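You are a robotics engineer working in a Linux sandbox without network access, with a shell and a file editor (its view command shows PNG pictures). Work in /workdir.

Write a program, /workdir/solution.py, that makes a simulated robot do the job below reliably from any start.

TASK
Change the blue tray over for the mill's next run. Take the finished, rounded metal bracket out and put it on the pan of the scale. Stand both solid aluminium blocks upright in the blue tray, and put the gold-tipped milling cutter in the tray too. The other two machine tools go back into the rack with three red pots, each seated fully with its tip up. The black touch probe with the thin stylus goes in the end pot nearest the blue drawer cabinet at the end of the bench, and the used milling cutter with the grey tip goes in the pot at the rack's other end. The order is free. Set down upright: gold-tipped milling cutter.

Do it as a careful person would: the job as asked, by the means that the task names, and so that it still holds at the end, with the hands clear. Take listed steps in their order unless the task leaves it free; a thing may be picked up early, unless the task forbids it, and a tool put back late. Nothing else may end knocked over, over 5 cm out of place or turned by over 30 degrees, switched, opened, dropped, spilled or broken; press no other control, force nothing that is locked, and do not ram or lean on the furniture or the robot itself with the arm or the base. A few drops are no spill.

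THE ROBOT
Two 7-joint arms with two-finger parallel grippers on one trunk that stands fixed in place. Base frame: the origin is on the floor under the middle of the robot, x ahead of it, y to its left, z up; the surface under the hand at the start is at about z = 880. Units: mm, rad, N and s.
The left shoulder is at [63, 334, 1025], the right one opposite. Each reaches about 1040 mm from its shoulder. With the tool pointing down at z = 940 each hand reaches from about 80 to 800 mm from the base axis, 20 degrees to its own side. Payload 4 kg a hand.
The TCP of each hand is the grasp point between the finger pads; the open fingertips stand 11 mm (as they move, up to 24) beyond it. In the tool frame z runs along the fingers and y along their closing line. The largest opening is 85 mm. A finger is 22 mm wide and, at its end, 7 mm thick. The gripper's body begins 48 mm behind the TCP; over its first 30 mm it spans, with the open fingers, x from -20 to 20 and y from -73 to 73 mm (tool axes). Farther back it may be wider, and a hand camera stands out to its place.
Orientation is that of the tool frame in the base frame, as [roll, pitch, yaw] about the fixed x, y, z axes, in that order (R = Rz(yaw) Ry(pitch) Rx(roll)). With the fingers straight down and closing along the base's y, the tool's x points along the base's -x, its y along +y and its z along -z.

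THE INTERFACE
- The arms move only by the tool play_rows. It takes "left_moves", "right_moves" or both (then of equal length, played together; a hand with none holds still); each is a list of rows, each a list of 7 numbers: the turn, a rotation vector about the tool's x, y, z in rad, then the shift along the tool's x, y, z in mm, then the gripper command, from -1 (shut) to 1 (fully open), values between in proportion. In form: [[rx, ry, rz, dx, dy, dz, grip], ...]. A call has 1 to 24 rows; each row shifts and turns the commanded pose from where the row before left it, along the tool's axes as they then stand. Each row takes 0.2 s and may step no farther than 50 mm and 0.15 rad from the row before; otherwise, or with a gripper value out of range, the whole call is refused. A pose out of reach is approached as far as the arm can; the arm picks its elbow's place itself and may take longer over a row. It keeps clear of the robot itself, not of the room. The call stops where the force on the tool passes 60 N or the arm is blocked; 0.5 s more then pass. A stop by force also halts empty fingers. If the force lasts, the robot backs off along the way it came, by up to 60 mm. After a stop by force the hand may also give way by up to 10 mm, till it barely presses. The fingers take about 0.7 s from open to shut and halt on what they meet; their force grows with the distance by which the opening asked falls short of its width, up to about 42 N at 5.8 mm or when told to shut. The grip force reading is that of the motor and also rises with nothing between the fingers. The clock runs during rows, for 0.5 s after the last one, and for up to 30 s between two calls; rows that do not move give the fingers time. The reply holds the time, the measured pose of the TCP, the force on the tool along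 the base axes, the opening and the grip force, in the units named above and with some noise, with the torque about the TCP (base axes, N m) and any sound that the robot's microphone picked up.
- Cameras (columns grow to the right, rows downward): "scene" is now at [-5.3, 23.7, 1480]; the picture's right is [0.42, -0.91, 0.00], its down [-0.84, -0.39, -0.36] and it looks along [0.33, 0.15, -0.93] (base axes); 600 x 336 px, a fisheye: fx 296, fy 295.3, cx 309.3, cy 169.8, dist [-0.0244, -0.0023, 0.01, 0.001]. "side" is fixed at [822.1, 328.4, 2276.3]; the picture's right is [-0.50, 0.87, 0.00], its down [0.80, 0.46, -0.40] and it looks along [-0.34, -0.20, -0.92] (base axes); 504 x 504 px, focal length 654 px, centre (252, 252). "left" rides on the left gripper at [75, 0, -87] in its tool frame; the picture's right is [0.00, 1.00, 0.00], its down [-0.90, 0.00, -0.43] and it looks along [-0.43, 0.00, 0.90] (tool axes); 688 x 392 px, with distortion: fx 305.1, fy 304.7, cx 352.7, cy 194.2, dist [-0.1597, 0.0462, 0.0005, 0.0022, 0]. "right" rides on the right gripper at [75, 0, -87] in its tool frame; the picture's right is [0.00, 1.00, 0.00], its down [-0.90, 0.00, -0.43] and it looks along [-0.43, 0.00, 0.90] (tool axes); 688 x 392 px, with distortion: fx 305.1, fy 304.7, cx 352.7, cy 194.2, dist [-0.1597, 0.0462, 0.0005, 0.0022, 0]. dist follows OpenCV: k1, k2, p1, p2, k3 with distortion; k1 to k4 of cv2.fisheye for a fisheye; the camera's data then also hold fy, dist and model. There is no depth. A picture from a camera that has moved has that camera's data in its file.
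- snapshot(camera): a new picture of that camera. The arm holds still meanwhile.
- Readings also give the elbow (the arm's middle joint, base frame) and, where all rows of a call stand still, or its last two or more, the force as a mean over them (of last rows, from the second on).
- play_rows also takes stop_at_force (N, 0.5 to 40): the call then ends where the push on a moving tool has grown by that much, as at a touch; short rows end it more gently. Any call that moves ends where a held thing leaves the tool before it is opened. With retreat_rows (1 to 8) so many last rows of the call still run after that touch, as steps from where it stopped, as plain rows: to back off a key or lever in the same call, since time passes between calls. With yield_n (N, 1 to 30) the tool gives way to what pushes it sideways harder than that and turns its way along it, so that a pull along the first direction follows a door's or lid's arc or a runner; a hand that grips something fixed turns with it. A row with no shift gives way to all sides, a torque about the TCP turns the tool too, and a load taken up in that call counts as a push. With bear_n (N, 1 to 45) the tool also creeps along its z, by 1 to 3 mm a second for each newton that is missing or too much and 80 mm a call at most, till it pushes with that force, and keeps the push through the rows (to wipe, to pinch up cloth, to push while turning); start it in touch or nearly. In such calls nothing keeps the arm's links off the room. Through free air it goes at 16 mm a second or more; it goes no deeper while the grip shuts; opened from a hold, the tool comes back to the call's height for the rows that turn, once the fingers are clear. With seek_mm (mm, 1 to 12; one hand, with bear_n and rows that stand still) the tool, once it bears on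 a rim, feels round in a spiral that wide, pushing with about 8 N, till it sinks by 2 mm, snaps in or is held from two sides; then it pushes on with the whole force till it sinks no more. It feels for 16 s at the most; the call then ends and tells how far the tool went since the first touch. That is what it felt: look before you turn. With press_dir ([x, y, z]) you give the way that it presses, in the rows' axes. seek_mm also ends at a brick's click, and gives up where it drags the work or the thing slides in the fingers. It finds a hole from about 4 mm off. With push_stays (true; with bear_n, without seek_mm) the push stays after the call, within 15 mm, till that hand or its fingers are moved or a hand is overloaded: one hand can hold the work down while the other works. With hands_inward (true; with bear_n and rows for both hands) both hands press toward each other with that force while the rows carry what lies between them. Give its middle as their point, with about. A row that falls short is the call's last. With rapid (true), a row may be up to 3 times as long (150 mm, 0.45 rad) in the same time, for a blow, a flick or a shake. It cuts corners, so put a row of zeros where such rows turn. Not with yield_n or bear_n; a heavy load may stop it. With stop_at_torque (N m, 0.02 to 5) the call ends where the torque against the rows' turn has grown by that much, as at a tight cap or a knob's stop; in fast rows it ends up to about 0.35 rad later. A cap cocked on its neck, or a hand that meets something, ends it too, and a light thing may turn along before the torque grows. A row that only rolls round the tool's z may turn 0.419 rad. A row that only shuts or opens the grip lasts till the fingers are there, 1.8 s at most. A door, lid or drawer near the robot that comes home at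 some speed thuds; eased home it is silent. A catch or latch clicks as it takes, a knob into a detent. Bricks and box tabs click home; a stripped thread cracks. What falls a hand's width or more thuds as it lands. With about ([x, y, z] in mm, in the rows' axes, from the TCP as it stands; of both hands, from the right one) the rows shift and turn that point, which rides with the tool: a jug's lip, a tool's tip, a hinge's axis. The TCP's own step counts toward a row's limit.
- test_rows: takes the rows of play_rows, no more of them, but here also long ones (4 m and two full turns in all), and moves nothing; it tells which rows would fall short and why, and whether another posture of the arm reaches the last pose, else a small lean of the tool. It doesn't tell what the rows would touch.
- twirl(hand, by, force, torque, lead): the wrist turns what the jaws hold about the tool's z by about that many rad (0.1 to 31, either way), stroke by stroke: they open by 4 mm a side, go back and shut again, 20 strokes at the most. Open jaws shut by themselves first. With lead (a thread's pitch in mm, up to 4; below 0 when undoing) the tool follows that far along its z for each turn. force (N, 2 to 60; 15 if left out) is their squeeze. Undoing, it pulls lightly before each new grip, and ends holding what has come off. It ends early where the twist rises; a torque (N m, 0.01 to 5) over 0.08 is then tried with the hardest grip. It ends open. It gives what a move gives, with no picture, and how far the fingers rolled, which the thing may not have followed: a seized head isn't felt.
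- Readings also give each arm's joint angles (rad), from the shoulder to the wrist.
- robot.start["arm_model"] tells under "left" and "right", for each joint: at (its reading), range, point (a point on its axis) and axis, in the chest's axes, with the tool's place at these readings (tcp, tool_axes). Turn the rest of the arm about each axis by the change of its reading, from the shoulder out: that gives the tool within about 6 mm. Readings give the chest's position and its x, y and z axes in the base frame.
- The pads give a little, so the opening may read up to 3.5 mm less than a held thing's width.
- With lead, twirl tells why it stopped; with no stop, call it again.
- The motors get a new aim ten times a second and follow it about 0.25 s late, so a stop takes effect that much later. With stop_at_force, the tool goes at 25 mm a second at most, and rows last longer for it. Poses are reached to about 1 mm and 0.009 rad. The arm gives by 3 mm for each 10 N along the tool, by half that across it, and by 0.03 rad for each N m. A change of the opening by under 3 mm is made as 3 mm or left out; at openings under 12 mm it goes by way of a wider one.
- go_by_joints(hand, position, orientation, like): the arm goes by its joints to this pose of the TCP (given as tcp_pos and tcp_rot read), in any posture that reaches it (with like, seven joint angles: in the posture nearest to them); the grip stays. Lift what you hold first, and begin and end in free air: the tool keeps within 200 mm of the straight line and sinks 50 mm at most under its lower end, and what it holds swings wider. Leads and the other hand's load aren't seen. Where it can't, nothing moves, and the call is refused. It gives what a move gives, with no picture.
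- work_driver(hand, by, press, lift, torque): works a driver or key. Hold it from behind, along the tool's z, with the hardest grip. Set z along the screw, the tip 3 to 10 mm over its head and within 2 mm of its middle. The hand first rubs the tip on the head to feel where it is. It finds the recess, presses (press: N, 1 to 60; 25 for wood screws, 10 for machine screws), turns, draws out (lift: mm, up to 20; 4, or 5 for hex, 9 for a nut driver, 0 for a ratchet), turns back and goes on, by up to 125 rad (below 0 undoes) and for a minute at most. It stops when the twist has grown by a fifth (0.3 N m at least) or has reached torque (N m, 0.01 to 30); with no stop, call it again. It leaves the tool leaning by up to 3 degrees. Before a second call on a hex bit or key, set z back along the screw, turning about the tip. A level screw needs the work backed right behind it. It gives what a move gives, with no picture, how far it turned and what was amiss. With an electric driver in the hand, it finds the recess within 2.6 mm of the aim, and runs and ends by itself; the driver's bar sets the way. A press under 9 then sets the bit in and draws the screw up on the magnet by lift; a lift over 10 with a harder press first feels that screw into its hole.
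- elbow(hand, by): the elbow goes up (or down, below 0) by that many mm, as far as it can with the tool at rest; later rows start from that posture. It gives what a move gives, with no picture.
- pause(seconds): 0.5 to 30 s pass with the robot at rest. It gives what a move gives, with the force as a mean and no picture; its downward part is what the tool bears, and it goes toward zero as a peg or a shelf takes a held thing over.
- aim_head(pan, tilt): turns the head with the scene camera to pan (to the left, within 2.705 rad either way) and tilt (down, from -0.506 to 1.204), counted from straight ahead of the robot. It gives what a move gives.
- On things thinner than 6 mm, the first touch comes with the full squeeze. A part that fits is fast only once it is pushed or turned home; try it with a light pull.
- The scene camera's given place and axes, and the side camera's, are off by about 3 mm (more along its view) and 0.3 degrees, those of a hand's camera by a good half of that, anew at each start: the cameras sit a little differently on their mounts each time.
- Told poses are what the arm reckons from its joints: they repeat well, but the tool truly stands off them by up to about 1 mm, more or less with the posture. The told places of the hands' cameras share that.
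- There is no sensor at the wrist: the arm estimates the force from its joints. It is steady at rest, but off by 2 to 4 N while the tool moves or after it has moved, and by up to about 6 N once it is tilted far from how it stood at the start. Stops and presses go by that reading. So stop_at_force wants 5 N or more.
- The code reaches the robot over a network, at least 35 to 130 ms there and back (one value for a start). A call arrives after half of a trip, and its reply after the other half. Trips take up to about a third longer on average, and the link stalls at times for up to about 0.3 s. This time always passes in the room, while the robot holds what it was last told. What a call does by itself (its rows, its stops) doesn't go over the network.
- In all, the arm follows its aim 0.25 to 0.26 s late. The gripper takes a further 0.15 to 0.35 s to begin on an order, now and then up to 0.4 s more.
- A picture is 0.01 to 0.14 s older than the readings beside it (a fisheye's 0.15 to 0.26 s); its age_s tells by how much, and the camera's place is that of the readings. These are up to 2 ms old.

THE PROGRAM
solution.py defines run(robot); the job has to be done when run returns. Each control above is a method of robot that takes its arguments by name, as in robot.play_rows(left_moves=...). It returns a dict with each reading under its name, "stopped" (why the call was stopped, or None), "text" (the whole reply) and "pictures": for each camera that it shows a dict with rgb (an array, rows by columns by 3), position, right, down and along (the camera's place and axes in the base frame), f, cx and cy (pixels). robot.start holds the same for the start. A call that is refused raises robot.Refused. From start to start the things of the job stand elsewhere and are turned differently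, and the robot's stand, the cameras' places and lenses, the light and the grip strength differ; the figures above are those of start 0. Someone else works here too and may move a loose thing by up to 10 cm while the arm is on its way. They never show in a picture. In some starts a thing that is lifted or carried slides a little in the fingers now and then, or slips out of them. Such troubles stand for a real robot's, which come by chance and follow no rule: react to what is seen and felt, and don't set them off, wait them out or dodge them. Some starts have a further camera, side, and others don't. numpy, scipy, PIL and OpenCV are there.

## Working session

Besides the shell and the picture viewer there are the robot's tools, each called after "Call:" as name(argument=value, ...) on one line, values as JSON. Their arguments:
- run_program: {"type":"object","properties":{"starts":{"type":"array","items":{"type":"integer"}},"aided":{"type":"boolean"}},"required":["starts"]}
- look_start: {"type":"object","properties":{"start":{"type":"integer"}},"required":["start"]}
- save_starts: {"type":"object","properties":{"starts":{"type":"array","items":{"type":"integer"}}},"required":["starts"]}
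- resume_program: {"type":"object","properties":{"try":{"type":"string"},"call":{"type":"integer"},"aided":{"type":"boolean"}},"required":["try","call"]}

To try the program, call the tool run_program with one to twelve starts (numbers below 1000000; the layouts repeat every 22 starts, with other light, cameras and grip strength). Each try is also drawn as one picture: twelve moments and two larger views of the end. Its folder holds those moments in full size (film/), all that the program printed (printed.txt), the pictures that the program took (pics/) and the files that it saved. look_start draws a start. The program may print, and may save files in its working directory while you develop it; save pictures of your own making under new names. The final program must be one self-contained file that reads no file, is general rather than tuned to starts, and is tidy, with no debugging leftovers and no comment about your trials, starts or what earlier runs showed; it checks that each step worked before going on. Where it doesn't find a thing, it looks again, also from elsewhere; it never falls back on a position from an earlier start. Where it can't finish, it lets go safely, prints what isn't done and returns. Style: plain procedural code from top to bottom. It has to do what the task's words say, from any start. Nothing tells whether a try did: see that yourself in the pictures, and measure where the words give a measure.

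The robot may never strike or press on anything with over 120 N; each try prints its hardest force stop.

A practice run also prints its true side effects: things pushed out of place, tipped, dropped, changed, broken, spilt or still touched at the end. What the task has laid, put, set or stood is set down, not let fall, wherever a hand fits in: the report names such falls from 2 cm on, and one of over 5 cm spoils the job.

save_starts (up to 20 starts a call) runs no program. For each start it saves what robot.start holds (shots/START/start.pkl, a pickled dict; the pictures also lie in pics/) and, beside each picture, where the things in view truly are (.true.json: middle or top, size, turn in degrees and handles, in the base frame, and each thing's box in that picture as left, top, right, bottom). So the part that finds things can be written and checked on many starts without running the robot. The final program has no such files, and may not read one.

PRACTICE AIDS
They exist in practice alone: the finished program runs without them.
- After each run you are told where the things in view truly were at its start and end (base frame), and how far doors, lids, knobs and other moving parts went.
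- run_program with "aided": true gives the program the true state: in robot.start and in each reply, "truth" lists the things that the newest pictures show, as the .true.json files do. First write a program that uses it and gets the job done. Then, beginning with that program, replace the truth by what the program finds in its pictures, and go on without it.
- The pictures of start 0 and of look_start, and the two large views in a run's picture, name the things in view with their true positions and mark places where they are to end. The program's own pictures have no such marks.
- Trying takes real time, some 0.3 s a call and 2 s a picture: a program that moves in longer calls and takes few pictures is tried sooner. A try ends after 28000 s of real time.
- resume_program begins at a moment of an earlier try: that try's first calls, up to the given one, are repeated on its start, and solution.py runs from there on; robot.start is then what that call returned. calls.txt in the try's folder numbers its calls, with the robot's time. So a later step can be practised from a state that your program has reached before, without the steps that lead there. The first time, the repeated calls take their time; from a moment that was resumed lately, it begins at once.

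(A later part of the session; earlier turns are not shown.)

```bash
cd /workdir/dev; cat p2_plan.py
```

```text
# ---------------------------------------------------------------- geometry

def turn_z(angle):
    return Rotation.from_rotvec(np.multiply.outer(angle, UP)).as_matrix()


def grid(*ranges):
    return np.array(list(product(*ranges)), float)


def wrap(angle, period=2 * np.pi):
    return (angle + period / 2) % period - period / 2


def hand_axes(heading, lean=0.0):
    """Tool axes with the fingers leaning from straight down toward the heading and the camera on that side."""
    return turn_z(heading) @ Rotation.from_rotvec([0, -lean, 0]).as_matrix() @ np.diag([1.0, -1.0, -1.0])


def make_thing(kind, x, y, z, yaw=0.0, tilt=0.0, roll=0.0):
    pose = np.array([x, y, z, yaw, tilt, roll], float)
    return {"kind": kind, "pose": pose, "xy": pose[:2], "z": z, "yaw": yaw, "close": False}


def axes_of(poses):
    return Rotation.from_euler("ZYX", poses[..., 3:]).as_matrix()


def at_height(pose, z):
    return np.r_[pose[:2], z, pose[3:]]


def spot_on(thing, x, y=0.0):
    return thing["xy"] + turn_z(thing["yaw"])[:2, :2] @ [x, y]


def middle_of(thing):
    return thing["xy"] + PIVOT * axes_of(thing["pose"])[:2, 2]


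def tilt_of(thing):
    return np.arccos(min(axes_of(thing["pose"])[2, 2], 1))


def stands(thing):
    """Whether the thing is upright enough to be lifted as it is."""
    return tilt_of(thing) < MOST_TILT


def solids_of(things):
    """Upright rounded boxes, a row each: x, y, yaw, half length, half width, corner radius, bottom, top."""
    solids = []
    for thing in things:
        plumb = tilt_of(thing) < SLIGHT_TILT
        lean = np.eye(3) if plumb else axes_of(thing["pose"] * [0, 0, 0, 0, 1, 1])
        for x, y, hx, hy, corner, low, top in BULK[thing["kind"]]:
            (x, y, z), (hx, hy, hz) = lean @ [x, y, (low + top) / 2], np.abs(lean) @ [hx, hy, (top - low) / 2]
            solids.append((*spot_on(thing, x, y), thing["yaw"], hx, hy, corner * plumb,
                           thing["z"] + z - hz, thing["z"] + z + hz))
    return np.array(solids).reshape(-1, 8)


def clutter_beside(things):
    """Solids that stand for whatever is on the bench to the left and right of the job's things."""
    sideways = np.concatenate([skin(thing)[:, 1] for thing in things])
    left, right = sideways.max() + 20, sideways.min() - 100
    near = [(760, y, 0, 600, 500, 0, BENCH, CLUTTER_TOP) for y in (left + 500, right - 500)]
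    far = [(900, y, 0, 460, 500, 0, BENCH, FAR_CLUTTER_TOP) for y in (max(left, 500) + 500, min(right, -500) - 500)]
    return np.array(near + far)


def flat_distance(points, solid):
    x, y, yaw, hx, hy, corner = solid[:6]
    dx, dy = points[..., 0] - x, points[..., 1] - y
    u = np.abs(dx * np.cos(yaw) + dy * np.sin(yaw)) - hx + corner
    v = np.abs(dy * np.cos(yaw) - dx * np.sin(yaw)) - hy + corner
    return np.hypot(np.maximum(u, 0), np.maximum(v, 0)) + np.minimum(np.maximum(u, v), 0) - corner


def distance(points, solids):
    nearest = np.full(points.shape[:-1], 500.0)
    for solid in solids:
        flat = flat_distance(points, solid)
        high = np.maximum(solid[6] - points[..., 2], points[..., 2] - solid[7])
        gap = np.hypot(np.maximum(flat, 0), np.maximum(high, 0)) + np.minimum(np.maximum(flat, high), 0)
        nearest = np.minimum(nearest, gap)
    return nearest


def skin(thing):
    """Points on the edges of a thing's bulk."""
    points = []
    for x, y, hx, hy, corner, low, top in BULK[thing["kind"]]:
        if corner:
            rim = [(hx * np.cos(a), hx * np.sin(a)) for a in np.arange(8) * np.pi / 4]
        else:
            rim = [(hx * u, hy * v) for u in (-1, -0.5, 0, 0.5, 1) for v in (-1, 1)] + [(hx, 0), (-hx, 0)]
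        points += [(x + u, y + v, z) for u, v in rim for z in (low, top)]
    return points @ axes_of(thing["pose"]).T + thing["pose"][:3]


# ---------------------------------------------------------------- arm model

def make_arm(start, hand):
    arm = {key: np.array(start["arm_model"][hand][key], float)
           for key in ("at", "range", "point", "axis", "tcp", "tool_axes")}
    arm["axis"] /= np.linalg.norm(arm["axis"], axis=1, keepdims=True)
    arm["cross"] = np.cross(np.eye(3), arm["axis"][:, None])
    arm["chest"] = np.array(start["chest position"], float)
    points, axes, tcp, tool = (part[0] for part in frames(arm, np.zeros((1, 7))))
    arm.update(shoulder=points[1], lengths=np.diff([*points[1::2, 2], tcp[2]]), signs=np.sign(axes[::2, 2]), rest=tool)
    return arm


def frames(arm, postures):
    """Joint points, joint axes, TCP and tool axes for each posture."""
    turn, shift = np.tile(np.eye(3), (len(postures), 1, 1)), arm["chest"]
    points, axes = [], []
    for angle, point, axis, cross in zip((postures - arm["at"]).T, arm["point"], arm["axis"], arm["cross"]):
        points.append(turn @ point + shift)
        axes.append(turn @ axis)
        angle = angle[:, None, None]
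        turn = turn @ (np.eye(3) + np.sin(angle) * cross + (1 - np.cos(angle)) * (cross @ cross))
        shift = points[-1] - turn @ point
    return np.stack(points, 1), np.stack(axes, 1), turn @ arm["tcp"] + shift, turn @ arm["tool_axes"].T


def settle(arm, postures, places, tools, rounds=2):
    """Least joint motion to the poses, as the arm makes it in rows. Gives the postures and the miss in mm."""
    for done in range(rounds + 1):
        points, axes, tcp, tool = frames(arm, postures)
        error = np.hstack([(places - tcp) / 300, np.cross(tool, tools, axis=1).sum(2) / 2])
        if done == rounds:
            return postures, np.linalg.norm(error, axis=1) * 300
        rates = np.concatenate([np.cross(axes, tcp[:, None] - points) / 300, axes], 2)
        pull = np.linalg.solve(rates.transpose(0, 2, 1) @ rates + 1e-3 * np.eye(6), error[..., None])
        postures = postures + np.clip((rates @ pull)[..., 0], -0.3, 0.3)


def joint_room(arm, postures):
    """How far the postures keep from the joints' ends and from a stretched elbow."""
    room = np.minimum(postures - arm["range"][:, 0], arm["range"][:, 1] - postures).min(-1)
    return np.minimum(room, postures[..., 3] - 0.3)


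def strain(arm, postures, weight):
    """The largest share of its holding torque that any joint needs with that weight in the hand."""
    points, axes, tcp, _ = frames(arm, postures)
    chain = np.concatenate([points, tcp[:, None]], 1)
    torques = np.zeros_like(postures)
    for first, last, share, newtons in LINK_WEIGHTS + [(5, 7, 1.0, weight)]:
        lever = (chain[:, first] + share * (chain[:, last] - chain[:, first]))[:, None] - points
        moment = newtons / 1000 * (lever[..., 0] * axes[..., 1] - lever[..., 1] * axes[..., 0])
        torques[:, :first + 2] += moment[:, :first + 2]
    return (np.abs(torques) / TORQUE_LIMITS).max(1)


def zyz(turns, flip):
    middle = flip * np.arccos(np.clip(turns[:, 2, 2], -1, 1))
    first = np.arctan2(flip * turns[:, 1, 2], flip * turns[:, 0, 2])
    return first, middle, np.arctan2(flip * turns[:, 2, 1], -flip * turns[:, 2, 0])


def postures_for(arm, places, tools, swivels=(-0.9, -0.6, -0.3, 0.0, 0.3, 0.6, 0.9)):
    """Postures that reach the poses, with the elbow swung from its top place. Gives the pose numbers and postures."""
    number, swivel, flip = (a.ravel() for a in np.meshgrid(np.arange(len(places)), swivels, (1, -1), indexing="ij"))
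    upper, fore, hand = arm["lengths"]
    reach = places[number] - hand * tools[number, :, 2] - arm["shoulder"]
    far = np.linalg.norm(reach, axis=1, keepdims=True)
    along = reach / far
    side = np.cross(UP, along)
    side /= np.linalg.norm(side, axis=1, keepdims=True) + 1e-9
    hinge = np.cos(swivel)[:, None] * side + np.sin(swivel)[:, None] * np.cross(along, side)
    rise = np.arccos(np.clip((upper ** 2 + far ** 2 - fore ** 2) / (2 * upper * far), -1, 1))
    bend = np.arccos(np.clip((far[:, 0] ** 2 - upper ** 2 - fore ** 2) / (2 * upper * fore), -1, 1))
    bone = np.cos(rise) * along + np.sin(rise) * np.cross(along, hinge)
    shoulder = np.stack([np.cross(hinge, bone), hinge, bone], 2)
    elbow = shoulder @ Rotation.from_rotvec(np.outer(bend, [0, 1, 0])).as_matrix()
    wrist = elbow.transpose(0, 2, 1) @ tools[number] @ arm["rest"].T
    postures = np.stack([*zyz(shoulder, flip), bend, *zyz(wrist, 1)], 1)
    postures[:, ::2] *= arm["signs"]
    postures, miss = settle(arm, postures, places[number], tools[number], 5)
    postures = wrap(postures)
    good = (miss < 0.5) & (joint_room(arm, postures) > 0.08)
    return number[good], postures[good]


def finger_balls(opening):
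    half, tip = opening / 2, 24 - 13 * (opening / 85) ** 3
    pads = [(x, half + 4, tip - back, 5) for x in (-7, 7) for back in (4, 18, 32)]
    balls = np.array(pads + [(0, half + 12, tip - 48, 17), (0, 0.6 * half + 28, tip - 70, 18)])
    return np.vstack([balls, balls * [1, -1, 1, 1]])


def link_balls(points):
    """Middles and radii of balls that cover the upper arm and the forearm."""
    middles = [points[:, 1] + t * (points[:, 3] - points[:, 1]) for t in np.linspace(0.25, 1, 6)]
    middles += [points[:, 3] + t * (points[:, 5] - points[:, 3]) for t in np.linspace(0.14, 1, 7)]
    return np.stack(middles, 1), np.array([52.0] * 5 + [62.0] + [50.0] * 6 + [56.0])


def carried(tcp, tool, points):
    return tcp[:, None] + points[..., :3] @ tool.transpose(0, 2, 1)


def arm_solids(arm, posture):
    points, _, tcp, tool = frames(arm, np.array([posture], float))
    links, radii = link_balls(points)
    balls = [*zip(links[0], radii), (arm["shoulder"], 65), (arm["shoulder"] - 90 * UP, 60)]
    balls += [(tcp[0] - back * tool[0, :, 2], radius) for back, radius in ((30, 65), (120, 90), (220, 45))]
    return np.array([(x, y, 0, r, r, r, z - r, z + r) for (x, y, z), r in balls])


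def clearance(arm, postures, solids, opening=85.0, target=()):
    """Free space round the arm in each posture. The fingers may touch the target, the rest may come near it."""
    points, _, tcp, tool = frames(arm, postures)
    links, radii = link_balls(points)
    body, fingers = carried(tcp, tool, HAND_BALLS), carried(tcp, tool, finger_balls(opening))
    gaps = [np.minimum(distance(links, solids), links[..., 2] - BENCH - 60) - radii,
            np.min([distance(body, solids), distance(body, target) + 25, body[..., 2] - BENCH], 0) - HAND_BALLS[:, 3],
            np.minimum(distance(fingers, solids), fingers[..., 2] - BENCH + 3) + 6 - finger_balls(opening)[:, 3]]
    return np.hstack(gaps).min(1)


# ---------------------------------------------------------------- planning

def sweep(arm, postures, places, tools, shift, turn, steps, solids, opening=85.0, target=(), load=None, weight=0.0):
    """Follow a straight shift and a turn (a rotation vector). Gives the end postures and the least margin in mm."""
    margin = np.full(len(postures), 100.0)
    for share in np.arange(1, steps + 1) / steps:
        place, tool = places + share * shift, Rotation.from_rotvec(share * turn).as_matrix() @ tools
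        postures, miss = settle(arm, postures, place, tool)
        margin = np.minimum(margin, clearance(arm, postures, solids, opening, target))
        margin = np.minimum(margin, np.where(miss < 2, 200 * (joint_room(arm, postures) - 0.04), -100.0))
        spare = 1 - strain(arm, postures, weight)
        margin = np.minimum(margin, np.where(spare > -0.008, LEAST_MARGIN + 200 * spare, -100.0))
        if load is not None:
            margin = np.minimum(margin, distance(carried(place, tool, load), solids).min(1) + 12)
    return postures, margin


def grips_on(thing):
    """Poses of the hand that hold the thing, with the cost of each. A fallen tool is held by its neck or shank."""
    if stands(thing):
        headings = np.arange(12) * np.pi / 6 if thing["kind"] in TOOLS else (0, np.pi)
        grips = [((x, 0, z), hand_axes(heading, lean), cost)
                 for lean, x, z, cost in GRIPS[thing["kind"]] for heading in headings]
    else:
        grips = [(turn_z(roll) @ [-short, 0, NECK], hand_axes(roll, max(thing["pose"][4] + lean, 0.62)),
                  short + 5 * abs(roll) + 15 * abs(lean - 0.3))
                 for lean, roll, short in product((0.3, 0.5, 0.1, -0.1), (0, -0.3, 0.3, -0.6, 0.6), (3, 10))]
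        for (z, lean), roll, flip in product(DRAG_GRIPS, (0, -0.5, 0.5, -0.8, 0.8, -1.1, 1.1), (0, np.pi)):
            tool = hand_axes(roll, max(thing["pose"][4], np.pi / 2) + lean) @ turn_z(flip)
            grips.append((z * UP - 8 * tool[:, 2], tool, 10 + 5 * abs(roll)))
    places, tools, costs = (np.array(part) for part in zip(*grips))
    axes = axes_of(thing["pose"])
    return places @ axes.T + thing["pose"][:3], axes @ tools, costs


def room_for_fingers(thing):
    """The opening that needs free room. A fallen tool rolls aside, so the fingers can squeeze in beside it."""
    return 85.0 if stands(thing) else 30.0


def curves_to(thing, goal, solids):
    """A few curves to the goal, each with its carrying height and cost.

    They are the straight line, a bow to either side, and those that run lowest and most over the open bench, where
    a thing that slips out comes to least harm.
    """
    ahead = goal["xy"] - thing["xy"]
    aside = np.array([-ahead[1], ahead[0]]) / max(np.linalg.norm(ahead), 1)
    bows = np.vstack([np.outer([0, -150, 150], [1, 1]), grid(range(-480, 481, 60), range(-480, 481, 60))])
    bulges = bows @ (3 * CURVE * (1 - CURVE) * np.hstack([1 - CURVE, CURVE])).T
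    curves = thing["xy"] + CURVE * ahead + bulges[..., None] * aside
    radius = 32 + 45 * np.sin(tilt_of(thing)) if thing["kind"] in TOOLS else 74
    gaps, low = np.stack([flat_distance(curves, solid) for solid in solids], 2) - radius, solids[:, 7] < CLUTTER_TOP
    levels = np.where(gaps[..., low].min(1) < 15, solids[low, 7], 0).max(1, initial=max(goal["z"], POT_RIM))
    levels = levels + HEADROOM[thing["kind"]] + thing["z"] - skin(thing)[:, 2].min()
    astray = (curves < curves[0].min(0) - [10, 60]).any(2) | (curves[..., 0] > curves[0, :, 0].max() + 60)
    barred = astray | (gaps[..., ~low & (solids[:, 6] < BENCH + 150)].min(2) < 0)
    risks = 1 + 2 * (gaps[..., low].min(2) < 0) + 10 * barred
    costs = (np.linalg.norm(np.diff(curves, axis=1), axis=2) * risks[:, 1:]).sum(1) / 150 + levels / 8
    chosen = [0, 1, 2]
    for number in np.argsort(costs)[:40]:
        if len(chosen) < 6 and costs[number] < costs[0] and np.abs(bulges[chosen] - bulges[number]).max(1).min() > 30:
            chosen.append(number)
    return zip(curves[chosen], levels[chosen], costs[chosen] - costs.min() + (levels.min() - BENCH) / 40)


def routes_to(thing, goals, solids):
    """Ways to the goals and their costs. A way is the thing's poses: as it is, along a curve, and set down."""
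    routes, costs, start = [], [], thing["pose"]
    for goal in goals:
        turns = wrap(goal["yaw"] - thing["yaw"], goal["period"]) + goal["period"] * np.arange(-8, 9)
        for (curve, level, cost), turn in product(curves_to(thing, goal, solids), turns[np.abs(turns) < 3.3]):
            end = np.r_[goal["pose"][:3], thing["yaw"] + turn, 0, 0]
            aloft = np.c_[curve, np.full(len(curve), level), start[3:] + CURVE * (end - start)[3:]]
            routes.append(np.vstack([start, aloft, end]))
            costs.append(goal["cost"] + cost + 1.5 * abs(turn))
    return np.array(routes), np.array(costs)


def carry_margins(arm, postures, places, tools, thing, solids, least):
    """End posture and least margin of each carry through these poses of the hand, which then draws back."""
    margins, alive, ends = np.full(len(postures), 30.0), np.arange(len(postures)), postures.copy()
    loads, last = (skin(thing) - places[:, :1]) @ tools[:, 0], places.shape[1] - 1
    places = np.hstack([places, places[:, -1:] - STANDOFF * tools[:, -1:, :, 2]])
    for leg in range(last + 1):
        place, tool, aloft = places[alive, leg], tools[alive, leg], 0 < leg < last - 1
        turn = Rotation.from_matrix(tools[alive, min(leg + 1, last)] @ tool.transpose(0, 2, 1)).as_rotvec()
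        ends[alive], margin = sweep(arm, ends[alive], place, tool, places[alive, leg + 1] - place, turn,
                                    1 if aloft else 3, solids, min(WIDTH[thing["kind"]] + RELEASE * (leg >= last - 1), 85),
                                    load=loads[alive] if aloft else None, weight=WEIGHT[thing["kind"]] * (leg < last))
        margins[alive] = np.minimum(margins[alive], margin)
        alive = alive[margin > least]
        if not len(alive):
            break
    return ends, margins


def best_carry(arm, postures, places, tools, costs, thing, goals, solids, least=LEAST_MARGIN):
    """Try the routes from each gripping posture, the cheapest first. Gives the best one, or None."""
    if not goals:
        return None
    routes, route_costs = routes_to(thing, goals, solids)
    turns = axes_of(routes.reshape(-1, 6)).reshape(len(routes), -1, 3, 3) @ axes_of(thing["pose"]).T
    levers = places - thing["pose"][:3]
    wrists = np.einsum("rwij,gj->grwi", turns[:, 2::7], levers - arm["lengths"][2] * tools[..., 2]) + routes[:, 2::7, :3]
    span = np.linalg.norm(wrists - arm["shoulder"], axis=3)
    within_reach = (span < arm["lengths"][:2].sum() - 10) & (span > 245) & (wrists[..., 2] > BENCH + 115)
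    number, route = np.nonzero(within_reach.all(2))
    cost = costs[number] + route_costs[route]
    order, best = np.argsort(cost), None
    for first in range(0, min(len(order), 20000), 400):
        some = order[first:first + 400]
        if best and (best["merit"] > 30 - cost[some[0]] or first >= 6000):
            break
        ways = routes[route[some], :, :3] + np.einsum("nwij,nj->nwi", turns[route[some]], levers[number[some]])
        ends, margins = carry_margins(arm, postures[number[some]], ways, turns[route[some]] @ tools[number[some], None],
                                      thing, solids, least)
        for i, end, margin in zip(some, ends, margins):
            if margin > least and (not best or margin - cost[i] > best["merit"]):
                best = {"number": number[i], "route": routes[route[i]], "end": end, "merit": margin - cost[i]}
    return best


def drags_of(thing, solids):
    """Poses that a fallen tool can be dragged to where its neck is easier to get at, and the gain of each."""
    moves = grid(range(-120, 121, 30), range(-120, 121, 30), [0], np.arange(-3, 4) * 0.4, [0], [0])
    poses = nudged(thing["pose"], np.linspace(0, moves, 6).reshape(-1, 6))
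    spines = poses[:, None, :3] + np.arange(0, 141, 20)[:, None] * axes_of(poses)[:, None, :, 2]
    room = np.minimum(distance(spines * [1, 1, 0] + (BENCH + 5) * UP, solids), 90).reshape(6, len(moves), -1)
    wrists = carried(spines[:, 4], turn_z(poses[:, 3]), grid((0, -110), (-110, 110), [265]))
    span = np.min([np.linalg.norm(wrists - arm["shoulder"], axis=2) for arm in arms.values()], (0, 2))
    worth = room[..., :6].mean(2) / 3 - np.abs(span - 500).clip(100).reshape(6, -1) / 8
    gains = worth[-1] - worth[0] - np.linalg.norm(moves[:, :2], axis=1) / 60 - np.abs(moves[:, 3])
    gains[(room < np.minimum(room[0] - 3, SPINE_RADII)).any((0, 2))] = 0
    best = np.argsort(-gains)[:min(120, (gains > 2).sum()):4]
    return poses[-len(moves):][best], gains[best]


def best_pull(arm, postures, costs, thing, solids):
    """The gripping posture from which a fallen tool is best hoisted or else dragged, and where to, or None."""
    (_, _, places, tools), pose = frames(arm, postures), thing["pose"]
    may_swing = (np.linalg.norm(places - pose[:3], axis=1) > NECK / 2) & (tools[..., 2] @ turn_z(pose[3])[:, 0] > -0.25)
    ends, gains = drags_of(thing, solids)
    ends, gains = np.vstack([at_height(pose, pose[2] + HOIST), ends]), np.r_[50, gains]
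    number, way = np.nonzero(may_swing[:, None] | (np.arange(len(ends)) > 0))
    if not len(number):
        return None
    turns = ends[way, 3] - pose[3]
    shifts = ends[way, :3] + np.einsum("nij,nj->ni", turn_z(turns), places[number] - pose[:3]) - places[number]
    margins = sweep(arm, postures[number], places[number], tools[number], shifts, np.outer(turns, UP), 3, solids,
                    room_for_fingers(thing), weight=WEIGHT[thing["kind"]] * (way[:, None] == 0))[1]
    merits = np.where(margins > LEAST_MARGIN * (way == 0), margins.clip(0, 15) + gains[way] - costs[number], -np.inf)
    best = merits.argmax()
    plan = {"number": number[best], "route": np.array([pose, ends[way[best]]]), "merit": merits[best]}
    return plan if np.isfinite(plan["merit"]) else None


def plan_transfer(arm, thing, goals, solids, failed):
    """The best way for one arm to take the thing to one of the goals, or None. Grips that have failed cost more.

    A fallen tool swings in the fingers, so for that only the first pull is planned.
    """
    places, tools, costs = grips_on(thing)
    back = STANDOFF * tools[:, :, 2]
    costs = costs + 8 * sum(np.linalg.norm(places - back - place, axis=1) < 15 for place in failed) ** 2
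    grip, above = postures_for(arm, places - back, tools)
    if not len(grip):
        return None
    holding, margin = sweep(arm, above, (places - back)[grip], tools[grip], back[grip], np.zeros(3), 4, solids,
                            room_for_fingers(thing), solids_of([thing]))
    good = margin > (LEAST_MARGIN if stands(thing) else 0)
    if not good.any():
        return None
    grip, above, holding = grip[good], above[good], holding[good]
    costs = costs[grip] + np.maximum(30 - margin[good], 0) + np.abs(above[:, [2, 4]]).sum(1)
    if stands(thing):
        carry = best_carry(arm, holding, places[grip], tools[grip], costs, thing, goals, solids)
    else:
        carry = best_pull(arm, holding, costs, thing, solids)
    return carry and dict(carry, grip=grip[carry["number"]], start=above[carry["number"]])


def joint_paths_margin(arm, paths, solids, opening, steps=14):
    """The least clearance of each path; a path is a row of postures with straight joint motion between them."""
    shares = (np.arange(1, steps + 1) / steps)[:, None]
    samples = paths[:, :-1, None] + shares * np.diff(paths, axis=1)[:, :, None]
    samples = samples.reshape(-1, 7)
    height = frames(arm, samples)[2][:, 2] - min(BENCH + 110, frames(arm, paths[0, [0, -1]])[2][:, 2].min() - 45)
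    return np.minimum(clearance(arm, samples, solids, opening), height).reshape(len(paths), -1).min(1)


def plan_joint_path(arm, start, end, solids):
    """Postures that lead the open, empty hand from start to end with room to spare, or None."""
    wanted = min(45.0, *(clearance(arm, np.array([start, end]), solids) - 2))
    direct = np.array([[start, end]])
    if joint_paths_margin(arm, direct, solids, 85.0, 40)[0] >= wanted:
        return direct[0]
    random, best = np.random.default_rng(0), (min(LEAST_MARGIN, wanted), None)
    for shares in ([0.5], [0.3, 0.7], [0.15, 0.5, 0.85]):
        vias = start + np.outer(shares, end - start) + random.normal(size=(300, len(shares), 7)) * VIA_SPREAD
        vias[..., 3] -= 0.2
        vias[..., 5] += 0.2
        vias = np.clip(vias, arm["range"][:, 0] + 0.1, arm["range"][:, 1] - 0.1)
        paths = np.concatenate([np.tile(start, (300, 1, 1)), vias, np.tile(end, (300, 1, 1))], 1)
        margins = np.minimum(joint_paths_margin(arm, paths, solids, 85.0), wanted)
        pick = np.argmax(margins - 2 * np.abs(np.diff(paths, axis=1))[..., :6].sum((1, 2)))
        if margins[pick] >= best[0]:
            best = (margins[pick], paths[pick])
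        if best[0] >= wanted - 5 and best[1] is not None:
            break
    return best[1]
```

```bash
cd /workdir/dev; cat p2b_choose.py
```

```text
# ---------------------------------------------------------------- choosing what to move, and where

def obstacles(hand, without=None):
    other = HANDS[hand == "left"]
    things = [thing for name, thing in world.items() if name != without]
    return np.vstack([solids_of(things), HEAD_MAST, clutter_beside(world.values()),
                      arm_solids(arms[other], posture_of(other))])


def local_to(host, points):
    return (points[..., :2] - host["xy"]) @ turn_z(host["yaw"])[:2, :2]


def sits(thing):
    """Whether the thing stands squarely on the bench, the pan, the tray's floor or a pot's."""
    return tilt_of(thing) < SLIGHT_TILT and abs(thing["z"] - support_at(thing["xy"])) < 7


def is_home(name):
    if name not in world or not sits(world[name]):
        return False
    thing = world[name]
    host, z, spots = HOMES[thing["kind"]]
    if host not in world or abs(thing["z"] - z) > 7:
        return False
    if host == "rack":
        return np.linalg.norm(local_to(world[host], thing["xy"]) - spots[0][:2]) < (7.5 if thing["close"] else 13)
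    return bool((np.abs(local_to(world[host], skin(thing))) < (PAN_HALF if host == "scale" else TRAY_HALF)).all())


def make_goal(thing, period, cost):
    """The thing as it is to end, turned from there by any multiple of the period."""
    return dict(thing, period=period, cost=cost)


def has_room(name, goal):
    """Whether the thing would keep clear of the other loose things at the goal."""
    others = [world[other] for other in ORDER if other in world and other != name]
    return all(min(distance(skin(goal), solids_of([other])).min(),
                   distance(skin(other), solids_of([goal])).min()) > 8 for other in others)


def home_goals(name):
    kind = world[name]["kind"]
    host, z, spots = HOMES[kind]
    if host not in world:
        return []
    goals = [make_goal(make_thing(kind, *spot_on(world[host], u, v), z, world[host]["yaw"] + np.pi / 2),
                       np.pi if kind == "block" else np.pi / 6, cost) for u, v, cost in spots]
    if kind == "block" and not any(is_home(block) for block in BLOCKS):
        for goal in goals:
            goal["cost"] += 10 * (goal["xy"][1] > world[host]["xy"][1])
    return [goal for goal in goals if has_room(name, goal)]


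def bench_goals(name):
    """Free spots on the bench among rack, tray and scale, well apart, those that both arms reach best first."""
    kind, hosts = world[name]["kind"], np.array([world[host]["xy"] for host in world if host not in ORDER])
    low, high = hosts.min(0), hosts.max(0)
    spots = np.mgrid[low[0]:high[0] + 50:15, low[1] - 100:high[1] + 50:15].reshape(2, -1).T
    solids = solids_of([thing for other, thing in world.items() if other != name])
    half, period = np.max([part[2:4] for part in BULK[kind]], 0), np.pi / 6 if kind in TOOLS else np.pi
    footprint, options, goals = np.mgrid[-1:1:9j, -1:1:5j].reshape(2, -1).T * half, [], []
    for yaw in np.arange(0, period, np.pi / 4):
        covered = spots[:, None] + footprint @ turn_z(yaw)[:2, :2].T
        room = np.min([flat_distance(covered, solid).min(1) for solid in solids], 0)
        free = (room > 12) & (support_at(spots) == BENCH) & (covered[..., 0].min(1) > low[0] - 55)
        costs = np.linalg.norm(spots - [400, 0], axis=1) / 25 + np.maximum(45 - room, 0) / 3
        options += [make_goal(make_thing(kind, *xy, BENCH, yaw), period, cost)
                    for xy, cost in zip(spots[free], costs[free])]
    for option in sorted(options, key=lambda option: option["cost"]):
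        if all(goal["yaw"] != option["yaw"] or np.linalg.norm(goal["xy"] - option["xy"]) > 60 for goal in goals):
            goals.append(option)
    return goals[:20]


def merit_of(plan):
    return plan["merit"]


def best_transfer(name, thing, goals):
    """The best way for either arm to take the thing to one of the goals, or None."""
    plans = {hand: plan_transfer(arms[hand], thing, goals, obstacles(hand, name), setbacks[hand]) for hand in HANDS}
    plans = [dict(plan, name=name, hand=hand) for hand, plan in plans.items() if plan]
    return max(plans, key=merit_of, default=None)


def best_homing(name):
    return best_transfer(name, world[name], home_goals(name))


def best_relay(name):
    """A transfer to a spot on the bench from which the thing can be taken home, or None."""
    relays = []
    for goal in bench_goals(name) if stands(world[name]) else []:
        onward = best_transfer(name, goal, home_goals(name))
        first = onward and best_transfer(name, world[name], [dict(goal, cost=0)])
        if first:
            relays.append(dict(first, merit=min(first["merit"], onward["merit"]) - 12))
        if len(relays) == 3:
            break
    return max(relays, key=merit_of, default=None)


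def best_clearing(name):
    """A transfer that takes a thing from beside a fallen tool to the open bench, or None."""
    beside = [other for other in ORDER if other in world and stands(world[other]) and not stands(world[name])
              and distance(skin(world[name]), solids_of([world[other]])).min() < 45]
    plans = [best_transfer(other, world[other], bench_goals(other)) for other in beside]
    return max([dict(plan, merit=plan["merit"] - 30) for plan in plans if plan], key=merit_of, default=None)


def choose_transfer(names):
    """The first of the things that can go home with room to spare, or else the best of the other ways."""
    plans = []
    for way in (best_homing, best_relay, best_clearing):
        for name in names:
            plan = way(name) if home_goals(name) else None
            plans += [plan] if plan else []
            if plan and plan["merit"] > FAIR_MERIT:
                return plan
    return max(plans, key=merit_of, default=None)


def support_at(xy):
    """The height at which a thing would stand at each of these places."""
    z = np.full(xy.shape[:-1], BENCH)
    for host, half, floor in (("scale", PAN_HALF, PAN), ("tray", TRAY_HALF, TRAY_FLOOR), ("rack", POTS_HALF, POT_FLOOR)):
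        if host in world:
            z = np.where((np.abs(local_to(world[host], xy)) < half).all(-1), floor, z)
    return z[()]


def stood(thing):
    return make_thing(thing["kind"], *thing["xy"], support_at(thing["xy"]), thing["yaw"])
```

```bash
cd /workdir/dev; cat p3a_looks.py p3b_see.py
```

```text
# ---------------------------------------------------------------- what the things look like

EDGE, GREY, BLUE, RED, GOLD, DARK, STEEL_BLUE = 0, 2, 3, 4, 5, 6, 7


def marks(points, look, weight, tangents=UP, normals=0.0):
    """Marks on a thing, a row each: point, edge direction, normal if it shows only as an outline, look, weight."""
    rows = np.zeros((len(points), 11))
    rows[:, :3], rows[:, 3:6], rows[:, 6:9], rows[:, 9], rows[:, 10] = points, tangents, normals, look, weight
    rows[:, 10] /= len(points)
    return rows


def lines(corners, weight, count=6):
    """Edges that join the corners."""
    corners, shares = np.array(corners, float), (np.arange(count)[:, None] + 0.5) / count
    sides = np.diff(corners, axis=0)
    points = corners[:-1, None] + shares * sides[:, None]
    return marks(points.reshape(-1, 3), EDGE, weight, np.repeat(sides, count, 0))


def frame(hx, hy, z, weight, count=6, x=0.0):
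    return lines([(x + u * hx, v * hy, z) for u, v in ((1, 1), (-1, 1), (-1, -1), (1, -1), (1, 1))], weight, count)


def sheet(xs, ys, zs, look, weight):
    return marks(grid(xs, ys, zs), look, weight)


def spokes(count):
    return turn_z(np.arange(count) * 2 * np.pi / count)[..., 0]


def ring(radius, z, look, weight, count=24, x=0.0):
    return marks(radius * spokes(count) + [x, 0, z], look, weight, np.cross(UP, spokes(count)))


def flank(radius, low, top, weight):
    """The outline of an upright cylinder."""
    normals, heights = np.tile(spokes(24), (4, 1)), np.repeat(np.linspace(low, top, 4), 24)
    return marks(radius * normals + np.outer(heights, UP), EDGE, 12 * weight, UP, normals)


def curve(middle, out, weight):
    """An edge that bends round the middle, through the points that lie so far out from it."""
    return marks(middle + out, EDGE, weight, np.cross(np.cross(out[0], out[1]), out))


HOLDER_LOOKS = [ring(20, 95, EDGE, 1.5, 32), ring(31.5, 53, EDGE, 2, 32), ring(31.5, 32, EDGE, 0.3),
                flank(21, 66, 90, 0.3), ring(26.5, 57, GREY, 0.9, 12)]
CUTTER_LOOKS = HOLDER_LOOKS + [ring(6.5, 142, EDGE, 0.6, 16), flank(7, 102, 136, 1.3), ring(14, 95, GREY, 0.7, 12),
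                               ring(14, 95, DARK, -0.4, 12)]
LOOKS = {kind: np.vstack(parts) for kind, parts in {
    "gold": CUTTER_LOOKS + [sheet([0], [0], (106, 118, 130, 141), GOLD, 1.2), sheet([0], [0], (106, 141), DARK, -0.5)],
    "used": CUTTER_LOOKS + [sheet([0], [0], (104, 112, 126, 141), GOLD, -1), sheet([0], [0], (106, 120), DARK, 0.5)],
    "probe": HOLDER_LOOKS + [ring(16, 120, EDGE, 1.5), flank(16, 99, 116, 1.5), ring(16, 96, EDGE, 0.5),
                             ring(16, 107, DARK, 1.2, 8), ring(10, 120, DARK, 0.3, 8), ring(26, 118, DARK, -0.3, 12),
                             ring(3, 153, EDGE, 0.4, 8)],
    "block": [frame(64.5, 34.5, 100, 4.8, 8), frame(65, 35, 0, 1.3),
              *(lines([(x, y, 0), (x, y, 100)], 0.3, 4) for x in (-65, 65) for y in (-35, 35)),
              sheet((-55, -20, 20, 55), (-26, 0, 26), [100], GREY, 1.6),
              sheet((-40, 0, 40), (-46, 46), [100], GREY, -0.5), sheet((-76, 76), (-20, 20), [100], GREY, -0.6)],
    "bracket": [frame(63.5, 33.5, 22, 2.6, 8),
                *(curve((x, 0, 22), 30 * spokes(24)[2:11, [2, 0, 1]], 0.6) for x in (-60, 60)),
                *(curve((41, y, 78), 7 * spokes(10)[:, [0, 2, 1]], 0.7) for y in (-8, 8)),
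                *(lines([(-40.5, y, 52), (27, y, 89)], 0.7, 8) for y in (-8, 8)),
                *(lines([(27, y, 89), (34, y, 96), (48, y, 96), (59, y, 84)], 0.2, 2) for y in (-8, 8)),
                lines([(-40.5, -8, 52), (-40.5, 8, 52)], 0.2, 3), lines([(27, -8, 89), (27, 8, 89)], 0.5, 3),
                sheet((-50, -20, 10, 40), (-13, 13), [49], GREY, 2),
                marks([(-25, 0, 60), (-5, 0, 71), (15, 0, 82), (41, 0, 97)], GREY, 0.7)],
    "tray": [frame(154.5, 104.5, 60, 2.4, 10), frame(147, 96.5, 60, 1.8, 10), frame(144, 93, 6, 1.2),
             sheet((-150.5, 150.5), (-80, -27, 27, 80), [60], BLUE, 1),
             sheet((-130, -65, 0, 65, 130), (-100.5, 100.5), [60], BLUE, 1.5),
             sheet((-175, 175), (-80, 0, 80), [0], BLUE, -0.6), sheet((-110, 0, 110), (-125, 125), [0], BLUE, -1.5)],
    "rack": [frame(189.5, 49.5, 10, 2.4, 8),
             *(ring(radius, z, look, weight, x=x) for x in (-POT_PITCH, 0, POT_PITCH) for radius, z, look, weight
               in ((36.5, 45, EDGE, 0.5), (24.5, 45, EDGE, 0.8), (30.5, 45, RED, 0.9), (36.5, 28, RED, 0.3)))],
    "scale": [frame(113, 154, 104.5, 6, 10), frame(18, 88, 419, 1, x=-140),
              lines([(-160, 88, 412), (-160, 88, 318), (-160, -88, 318), (-160, -88, 412)], 0.8),
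              sheet((-95, 0, 95), (-135, -45, 45, 135), [105], GREY, 1.5),
              sheet([-160], (-65, 0, 65), (335, 395), GREY, 0.6), sheet((-80, 0, 80), [-200], [0], GREY, -0.3)],
}.items()}

# A held tool is seen along its axis from close by: its body and its tip show as plain circles.
CUTTER_BODY = np.vstack([ring(20, 95, EDGE, 3, 48), ring(31.5, 53, EDGE, 1, 48), ring(17, 95, DARK, -0.5),
                         ring(23, 95, DARK, 0.2)])
CUTTER_TIP = np.vstack([ring(6, 142, EDGE, 1, 48), ring(6.8, 142, EDGE, 0.5, 48)])
PROBE_BODY = np.vstack([ring(16, 120, EDGE, 3, 48), ring(20, 95, EDGE, 2, 48), ring(31.5, 53, EDGE, 1, 48),
                        ring(14.5, 120, DARK, 0.5)])
PROBE_TIP = np.vstack([ring(3, 153, EDGE, 1, 32), ring(2, 153, RED, 1, 12)])
BODY_LOOKS = {"gold": CUTTER_BODY, "used": CUTTER_BODY, "probe": PROBE_BODY}
TIP_LOOKS = {"gold": CUTTER_TIP, "used": CUTTER_TIP, "probe": PROBE_TIP}
SWUNG_LOOKS = {kind: np.vstack([BODY_LOOKS[kind], TIP_LOOKS[kind]]) for kind in TOOLS}

# A fallen tool is seen from its side.
HOLDER_SIDE = [ring(22.5, 0, EDGE, 1), flank(22.5, 3, 20, 0.4), ring(31.5, 31.5, EDGE, 0.4), flank(31.5, 34, 52, 0.5),
               ring(31.5, 36, DARK, -0.5, 12), ring(31.5, 40.5, EDGE, 1.2), ring(31.5, 43, DARK, 1),
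               ring(31.5, 45.3, EDGE, 0.8), ring(31.5, 50, DARK, -0.3, 12), ring(31.5, 54.5, EDGE, 1),
               flank(20, 81, 93, 0.6), ring(20, 95.4, EDGE, 1.5)]
CUTTER_SIDE = HOLDER_SIDE + [flank(6.5, 101, 138, 1.2), ring(6.5, 142, EDGE, 0.3, 12)]
FALLEN_LOOKS = {kind: np.vstack(parts) for kind, parts in {
    "gold": CUTTER_SIDE + [sheet([0], [0], (106, 116, 126, 136), GOLD, 1.1)],
    "used": CUTTER_SIDE + [sheet([0], [0], (106, 116, 126, 136), GREY, 0.7), sheet([0], [0], (106, 126), DARK, 0.2)],
    "probe": HOLDER_SIDE + [flank(16, 99, 117, 1.8), ring(16, 120, EDGE, 1.5), ring(16, 108, DARK, 1.2, 12),
                            sheet([0], [0], [153], RED, 0.7)],
}.items()}


# ---------------------------------------------------------------- fitting things to a picture

def soft(values, edge, width):
    return np.clip((values - edge) / width, -1, 1)


def colour_cast(camera, view, colours):
    """How far the wood of the bench top, in all of this camera's pictures so far, differs from its usual hue."""
    column, row = project(view, grid(range(260, 940, 20), range(-900, 900, 20), [BENCH]))
    inside = (column > 0) & (column < colours.shape[1] - 1) & (row > 0) & (row < colours.shape[0] - 1)
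    hues = colours[row[inside].astype(int), column[inside].astype(int)]
    hues = hues - hues[:, 1:2] - WOOD
    wood_hues[camera] = np.vstack([wood_hues[camera], hues[(np.abs(hues - [0.04, 0, -0.04]) < 0.13).all(1)]])
    return np.median(wood_hues[camera], 0)


def make_view(camera, picture):
    """The camera's data with maps of the picture: two for the direction of edges, then one for each colour."""
    axes = np.array([picture["right"], picture["down"], picture["along"]], float).T
    view = dict(picture, axes=axes, close=picture.get("model") != "fisheye", maps={}, looks=LOOKS)
    smooth = cv2.GaussianBlur(picture["rgb"].astype(np.float32), (0, 0), 0.7)
    across, down = (cv2.Sobel(np.log(smooth + 40), -1, dx, 1 - dx) / 8 for dx in (1, 0))
    xx, yy, xy = (across ** 2).sum(2), (down ** 2).sum(2), (across * down).sum(2)
    strength = cv2.dilate(xx + yy, np.ones((5, 5))) + 0.03 ** 2
    colours = np.log(smooth + 8)
    red, green, blue = np.moveaxis(colours - colour_cast(camera, view, colours), 2, 0)
    view["maps"][0] = np.dstack([
        (xx - yy) / strength, 2 * xy / strength, soft(-np.abs(red - blue), -0.24, 0.08), soft(blue - red, 0.35, 0.1),
        soft(red - green, 0.55, 0.1), soft(green - blue, 0.32, 0.2), soft(-smooth.max(2), -70, 20),
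        np.minimum(np.minimum(soft(blue - red, 0.55, 0.1), soft(green - red, 0.28, 0.05)), soft(blue, 3.95, 0.1)),
    ]).astype(np.float32)
    return view


def blurred_maps(view, pixels):
    """The maps blurred by about so many pixels, with the edges kept at their strength."""
    level = int(np.clip(np.round(np.log2(pixels) + 1), 0, 4))
    if level not in view["maps"]:
        sigma = 2.0 ** (level - 1)
        view["maps"][level] = cv2.GaussianBlur(view["maps"][0], (0, 0), sigma)
        view["maps"][level][..., :2] *= np.hypot(1, sigma)
    return view["maps"][level]


def project(view, points):
    """Columns and rows of the points in the picture; far outside it for those that the lens does not take in."""
    x, y, z = np.moveaxis((points - view["position"]) @ view["axes"], -1, 0).astype(np.float32)
    ahead = np.maximum(z, 1)
    x, y, k = x / ahead, y / ahead, view["dist"]
    square = x * x + y * y + 1e-12
    if not view["close"]:
        angle = np.arctan(np.sqrt(square))
        scale = np.polyval(np.float32([*k[3::-1], 1]), angle * angle) * angle / np.sqrt(square)
        x, y = x * scale, y * scale
    else:
        scale = np.where(square < 3.5, np.polyval(np.float32([k[4], k[1], k[0], 1]), np.minimum(square, 3.5)), 10)
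        x, y = (x * scale + 2 * k[2] * x * y + k[3] * (square + 2 * x * x),
                y * scale + 2 * k[3] * x * y + k[2] * (square + 2 * y * y))
    return np.where(z > 1, view["f"] * x + view["cx"], -100), view["fy"] * y + view["cy"]


def hidden(points, eye, solids):
    """Whether the line from each point to the eye passes through one of the solids."""
    x, y, yaw, hx, hy, corner, low, top = solids.T
    turns, half = turn_z(yaw), np.c_[hx, hy, (top - low) / 2][:, None] - 0.8
    start = (points - np.c_[x, y, (low + top) / 2][:, None]) @ turns
    way = (eye - points) @ turns + 1e-9
    near, far = (-half - start) / way, (half - start) / way
    enter, leave = np.maximum(np.minimum(near, far).max(2), 0), np.minimum(np.maximum(near, far).min(2), 1)
    nearest = np.clip(-(start * way)[..., :2].sum(2) / (way ** 2)[..., :2].sum(2), enter, leave)
    off_axis = np.linalg.norm((start + nearest[..., None] * way)[..., :2], axis=2)
    return ((enter < leave) & ((corner < hx)[:, None] | (off_axis < half[..., 0]))).any(0)


def expected_marks(view, kind, pose, blockers):
    """The marks that show at that pose, their weights for each map, and their share of all that face the camera."""
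    rows, axes = view["looks"][kind], axes_of(pose)
    eye = (view["position"] - pose[:3]) @ axes
    sight = eye - rows[:, :3]
    rows = rows[np.abs((sight * rows[:, 6:9]).sum(1)) < np.sin(np.pi / 24) * np.linalg.norm(sight[:, :2], axis=1)]
    on_axis = ~rows[:, :2].any(1)
    rows = rows[on_axis | ~hidden(rows[:, :3], eye, solids_of([make_thing(kind, 0, 0, 0)]))]
    points, facing = rows[:, :3] @ axes.T + pose[:3], np.abs(rows[:, 10]).sum()
    column, row = project(view, points)
    ahead = project(view, points + rows[:, 3:6] @ axes.T / np.linalg.norm(rows[:, 3:6], axis=1, keepdims=True))
    double = 2 * np.arctan2(ahead[0] - column, row - ahead[1])
    weights = np.eye(8)[rows[:, 9].astype(int)]
    weights[:, :2] = weights[:, :1] * np.c_[np.cos(double), np.sin(double)]
    height, width = view["rgb"].shape[:2]
    shows = (column > 2) & (column < width - 3) & (row > 2) & (row < height - 3)
    shows &= ~hidden(points, view["position"], blockers)
    seen = np.abs(rows[shows, 10]).sum()
    return rows[shows, :3], (weights * rows[:, 10:])[shows] / (0.75 * seen + 0.25 * facing), seen / facing


def agreement(view, kind, poses, blockers, coarseness):
    """How well each map shows the thing at each of the poses, which lie near each other, and the share in view."""
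    middle = poses.mean(0)
    points, weights, share = expected_marks(view, kind, middle, blockers)
    if not len(points):
        return np.full((len(poses), 8), -0.125), 0.0
    column, row = project(view, points @ axes_of(poses).transpose(0, 2, 1) + poses[:, None, :3])
    far = np.linalg.norm(points.mean(0) + middle[:3] - view["position"])
    maps = blurred_maps(view, 0.5 * coarseness * view["f"] / far + 0.01)
    values = cv2.remap(maps, column.astype(np.float32), row.astype(np.float32), cv2.INTER_LINEAR)
    return np.einsum("npm,pm->nm", values, weights.astype(np.float32)), share


def nudged(pose, moves):
    """The pose changed by each of the moves; they turn and tilt the thing about a point near its middle."""
    poses = pose + moves
    poses[:, :3] += (axes_of(pose) - axes_of(poses)) @ [0, 0, PIVOT]
    return poses


def refine(view, kind, pose, steps, blockers, coarseness):
    """Improve the pose by ever smaller multiples of the steps. Gives the thing, with its score and share in view."""
    moves = grid(*[(0, -1, 1)] * len(steps)) @ steps
    for size in (0.7, 0.5, 0.5, 0.3, 0.3, 0.2, 0.12, 0.12, 0.06, 0.03):
        poses = nudged(pose, size * moves)
        pose = poses[np.argmax(agreement(view, kind, poses, blockers, size * coarseness)[0].sum(1))]
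    by_map, share = agreement(view, kind, pose[None], blockers, 0)
    return dict(make_thing(kind, *pose), score=by_map.sum(), edges=by_map[0, :2].sum(), share=share, close=view["close"])


def best_fit(view, kind, groups, steps, blockers, coarseness, tries, least_tilt=0.0):
    """Refine the best poses of the most promising groups, and give the best of them."""
    scores = [agreement(view, kind, poses, blockers, coarseness)[0].sum(1) for poses in groups]
    order = np.argsort([-score.max() for score in scores])[:tries]
    fits = [refine(view, kind, groups[i][scores[i].argmax()], steps, blockers, coarseness) for i in order]
    nothing = dict(make_thing(kind, 0, 0, 0), score=-1.0, edges=0.0, share=0.0)
    return max([nothing] + [fit for fit in fits if tilt_of(fit) >= least_tilt], key=lambda fit: fit["score"])


def blockers_of(view, name):
    """Everything but that thing which may hide a part of it."""
    solids = [solids_of([thing for other, thing in world.items() if other != name])]
    for hand in HANDS:
        place, tool = pose_of(hand)
        balls = np.vstack([HAND_BALLS, finger_balls(now[hand + "_gripper_width"])])
        links, radii = link_balls(frames(arms[hand], posture_of(hand)[None])[0])
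        balls = np.vstack([np.c_[balls[:, :3] @ tool.T + place, balls[:, 3]], np.c_[links[0], radii]])
        balls = balls[np.linalg.norm(balls[:, :3] - view["position"], axis=1) > balls[:, 3] + 25]
        solids.append([(x, y, 0, r, r, r, z - 0.8 * r, z + 0.8 * r) for x, y, z, r in balls])
    return np.vstack(solids)


def kind_of(name):
    return "block" if name in BLOCKS else name


def rested(view, fit, yaw):
    """A tool's fit, put plumb and moved along the line of sight onto its support where that is within its error."""
    axis, plumb = axes_of(fit["pose"])[:, 2], tilt_of(fit) < SLIGHT_TILT
    neck, axis = fit["pose"][:3] + NECK * axis, UP if plumb else axis
    yaw = yaw if stands(fit) else np.arctan2(axis[1], axis[0])
    ahead, aside, up = axis @ turn_z(yaw)
    foot, angles = neck - NECK * axis, (yaw, np.arctan2(ahead, up), -np.arcsin(aside))
    points, sight = skin(make_thing(fit["kind"], *foot, *angles)), neck - view["position"]
    lowest = foot if plumb else points[points[:, 2].argmin()]
    drop = support_at(lowest[:2]) - lowest[2]
    if abs(drop) < 12 and (plumb or not stands(fit)):
        foot = foot + drop * sight / sight[2]
    return {**fit, **make_thing(fit["kind"], *foot, *angles), "close": True}


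def search(view, name, middle, reach, yaw, turn, rests=((0.0, 0),), avoid=()):
    """The best fit of the thing within reach of the middle, turned by up to turn from yaw, resting in one of the ways."""
    kind, tilted = kind_of(name), np.any(rests)
    step = SEARCH_STEP[kind] * (0.7 if view["close"] else 1) * (1.3 if tilted else 1)
    across, along = np.ceil(np.broadcast_to(reach, 2) / step)
    cells = np.mgrid[-across:across + 1, -along:along + 1].reshape(2, -1).T
    taken = [world[other]["xy"] for other in ORDER if other in world and other != name and name in ORDER]
    for xy, radius in [*product(taken, [55]), *product(avoid, [25])]:
        cells = cells[np.linalg.norm(middle + step * cells - xy, axis=1) > radius]
    cells = cells[(np.abs(middle + step * cells - WORKSPACE[0]) <= WORKSPACE[1]).all(1)]
    spots = middle + step * cells
    floors = support_at(spots) if name in ORDER else np.full(len(spots), BENCH)
    tiles = (cells + 6) // 12 @ [1, 100] + 1e4 * floors
    patches = [np.c_[spots, floors, np.zeros((len(spots), 3))][tiles == tile] for tile in np.unique(tiles)]
    size, groups = PIVOT if kind in TOOLS else np.hypot(*BULK[kind][0][2:4]), []
    for tilt, height in rests:
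        count = np.ceil(turn * size * (np.sin(tilt) if kind in TOOLS else 1) / step / 1.6)
        for share in np.arange(-count, count + 1) / max(count, 1):
            stance = nudged(np.zeros(6), np.array([[0, 0, 0, yaw + share * turn, tilt, 0]]))[0]
            stance[2] += height - skin(make_thing(kind, *stance))[:, 2].min()
            groups += [patch + stance for patch in patches]
    steps, blockers = step * np.diag([1, 1, 1.5, 1 / size, 1.5 / size, 1.5 / size]), blockers_of(view, name)
    if kind not in TOOLS or not view["close"] or not groups:
        return best_fit(view, kind, groups, steps[[0, 1] if kind in TOOLS else [0, 1, 3]], blockers, step, 8)
    looks, least_tilt = (FALLEN_LOOKS, 0.45) if rests[0][0] > MOST_TILT else (LOOKS, 0.0)
    coarseness, tries = (0.6 * step, 20) if tilted else (step, 8)
    fit = best_fit(dict(view, looks=looks), kind, groups, steps[[0, 1, 2, 4, 5]], blockers, coarseness, tries, least_tilt)
    return rested(view, fit, yaw)


def search_round(view, name, reach, turn):
    """The best fit of a known thing near where it was. A tool that fits poorly may sit on a rim, or cocked."""
    known, middle = world[name], middle_of(world[name])
    if name not in TOOLS or not view["close"]:
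        return search(view, name, middle, reach, known["yaw"], turn)
    tilt, height = (0.0, 0) if sits(known) else (tilt_of(known), skin(known)[:, 2].min() - support_at(middle))
    if not stands(known):
        rests = [(tilt + change, height) for change in (0.1, 0, -0.1)]
        return search(view, name, middle, min(reach, 30), known["yaw"], turn, rests)
    fits = [search(view, name, middle, reach, known["yaw"], np.pi, [(tilt, height)])]
    if reach > 10 and fits[0]["score"] < CLEAR_SCORE:
        fits.append(search(view, name, middle, 50, known["yaw"], np.pi, COCKED))
    return max(fits, key=surplus)


def changed_places(before, view, things):
    """Places on the bench where the view differs most from an earlier one, other than behind the things."""
    old, new = (np.log(picture["rgb"].astype(np.float32) + 30) for picture in (before, view))
    change = np.abs(cv2.GaussianBlur(new - old - np.median(new - old, (0, 1)), (0, 0), 1.5)).max(2)
    spots = grid(range(130, 1100, 10), range(-850, 850, 10), [BENCH + 28])
    column, row = (part[None].astype(np.float32) for part in project(view, spots))
    changed = cv2.remap(change, column, row, cv2.INTER_LINEAR)[0] > 0.15
    spots = spots[changed]
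    spots, places = spots[~hidden(spots, view["position"], solids_of(things) + [0, 0, 0, 6, 6, 6, 0, 6]), :2], []
    while len(spots) > 4 and len(places) < 3:
        near = np.linalg.norm(spots[:, None] - spots, axis=2) < 70
        densest = near[near.sum(1).argmax()]
        places.append(spots[densest].mean(0))
        spots = spots[np.linalg.norm(spots - places[-1], axis=1) > 90]
    return places


def surplus(fit):
    """How far the fit's score exceeds that from which it is believed. From close by, colour alone is not enough."""
    plain = fit["kind"] not in TOOLS or sits(fit)
    sure = SURE[fit["kind"]] if plain else SURE_COCKED if stands(fit) else SURE_FALLEN
    return min(fit["score"] - sure, fit["edges"] - SURE_EDGES if fit["close"] else 1)


def believed(fit, allowance=0.0):
    return surplus(fit) > -allowance
```

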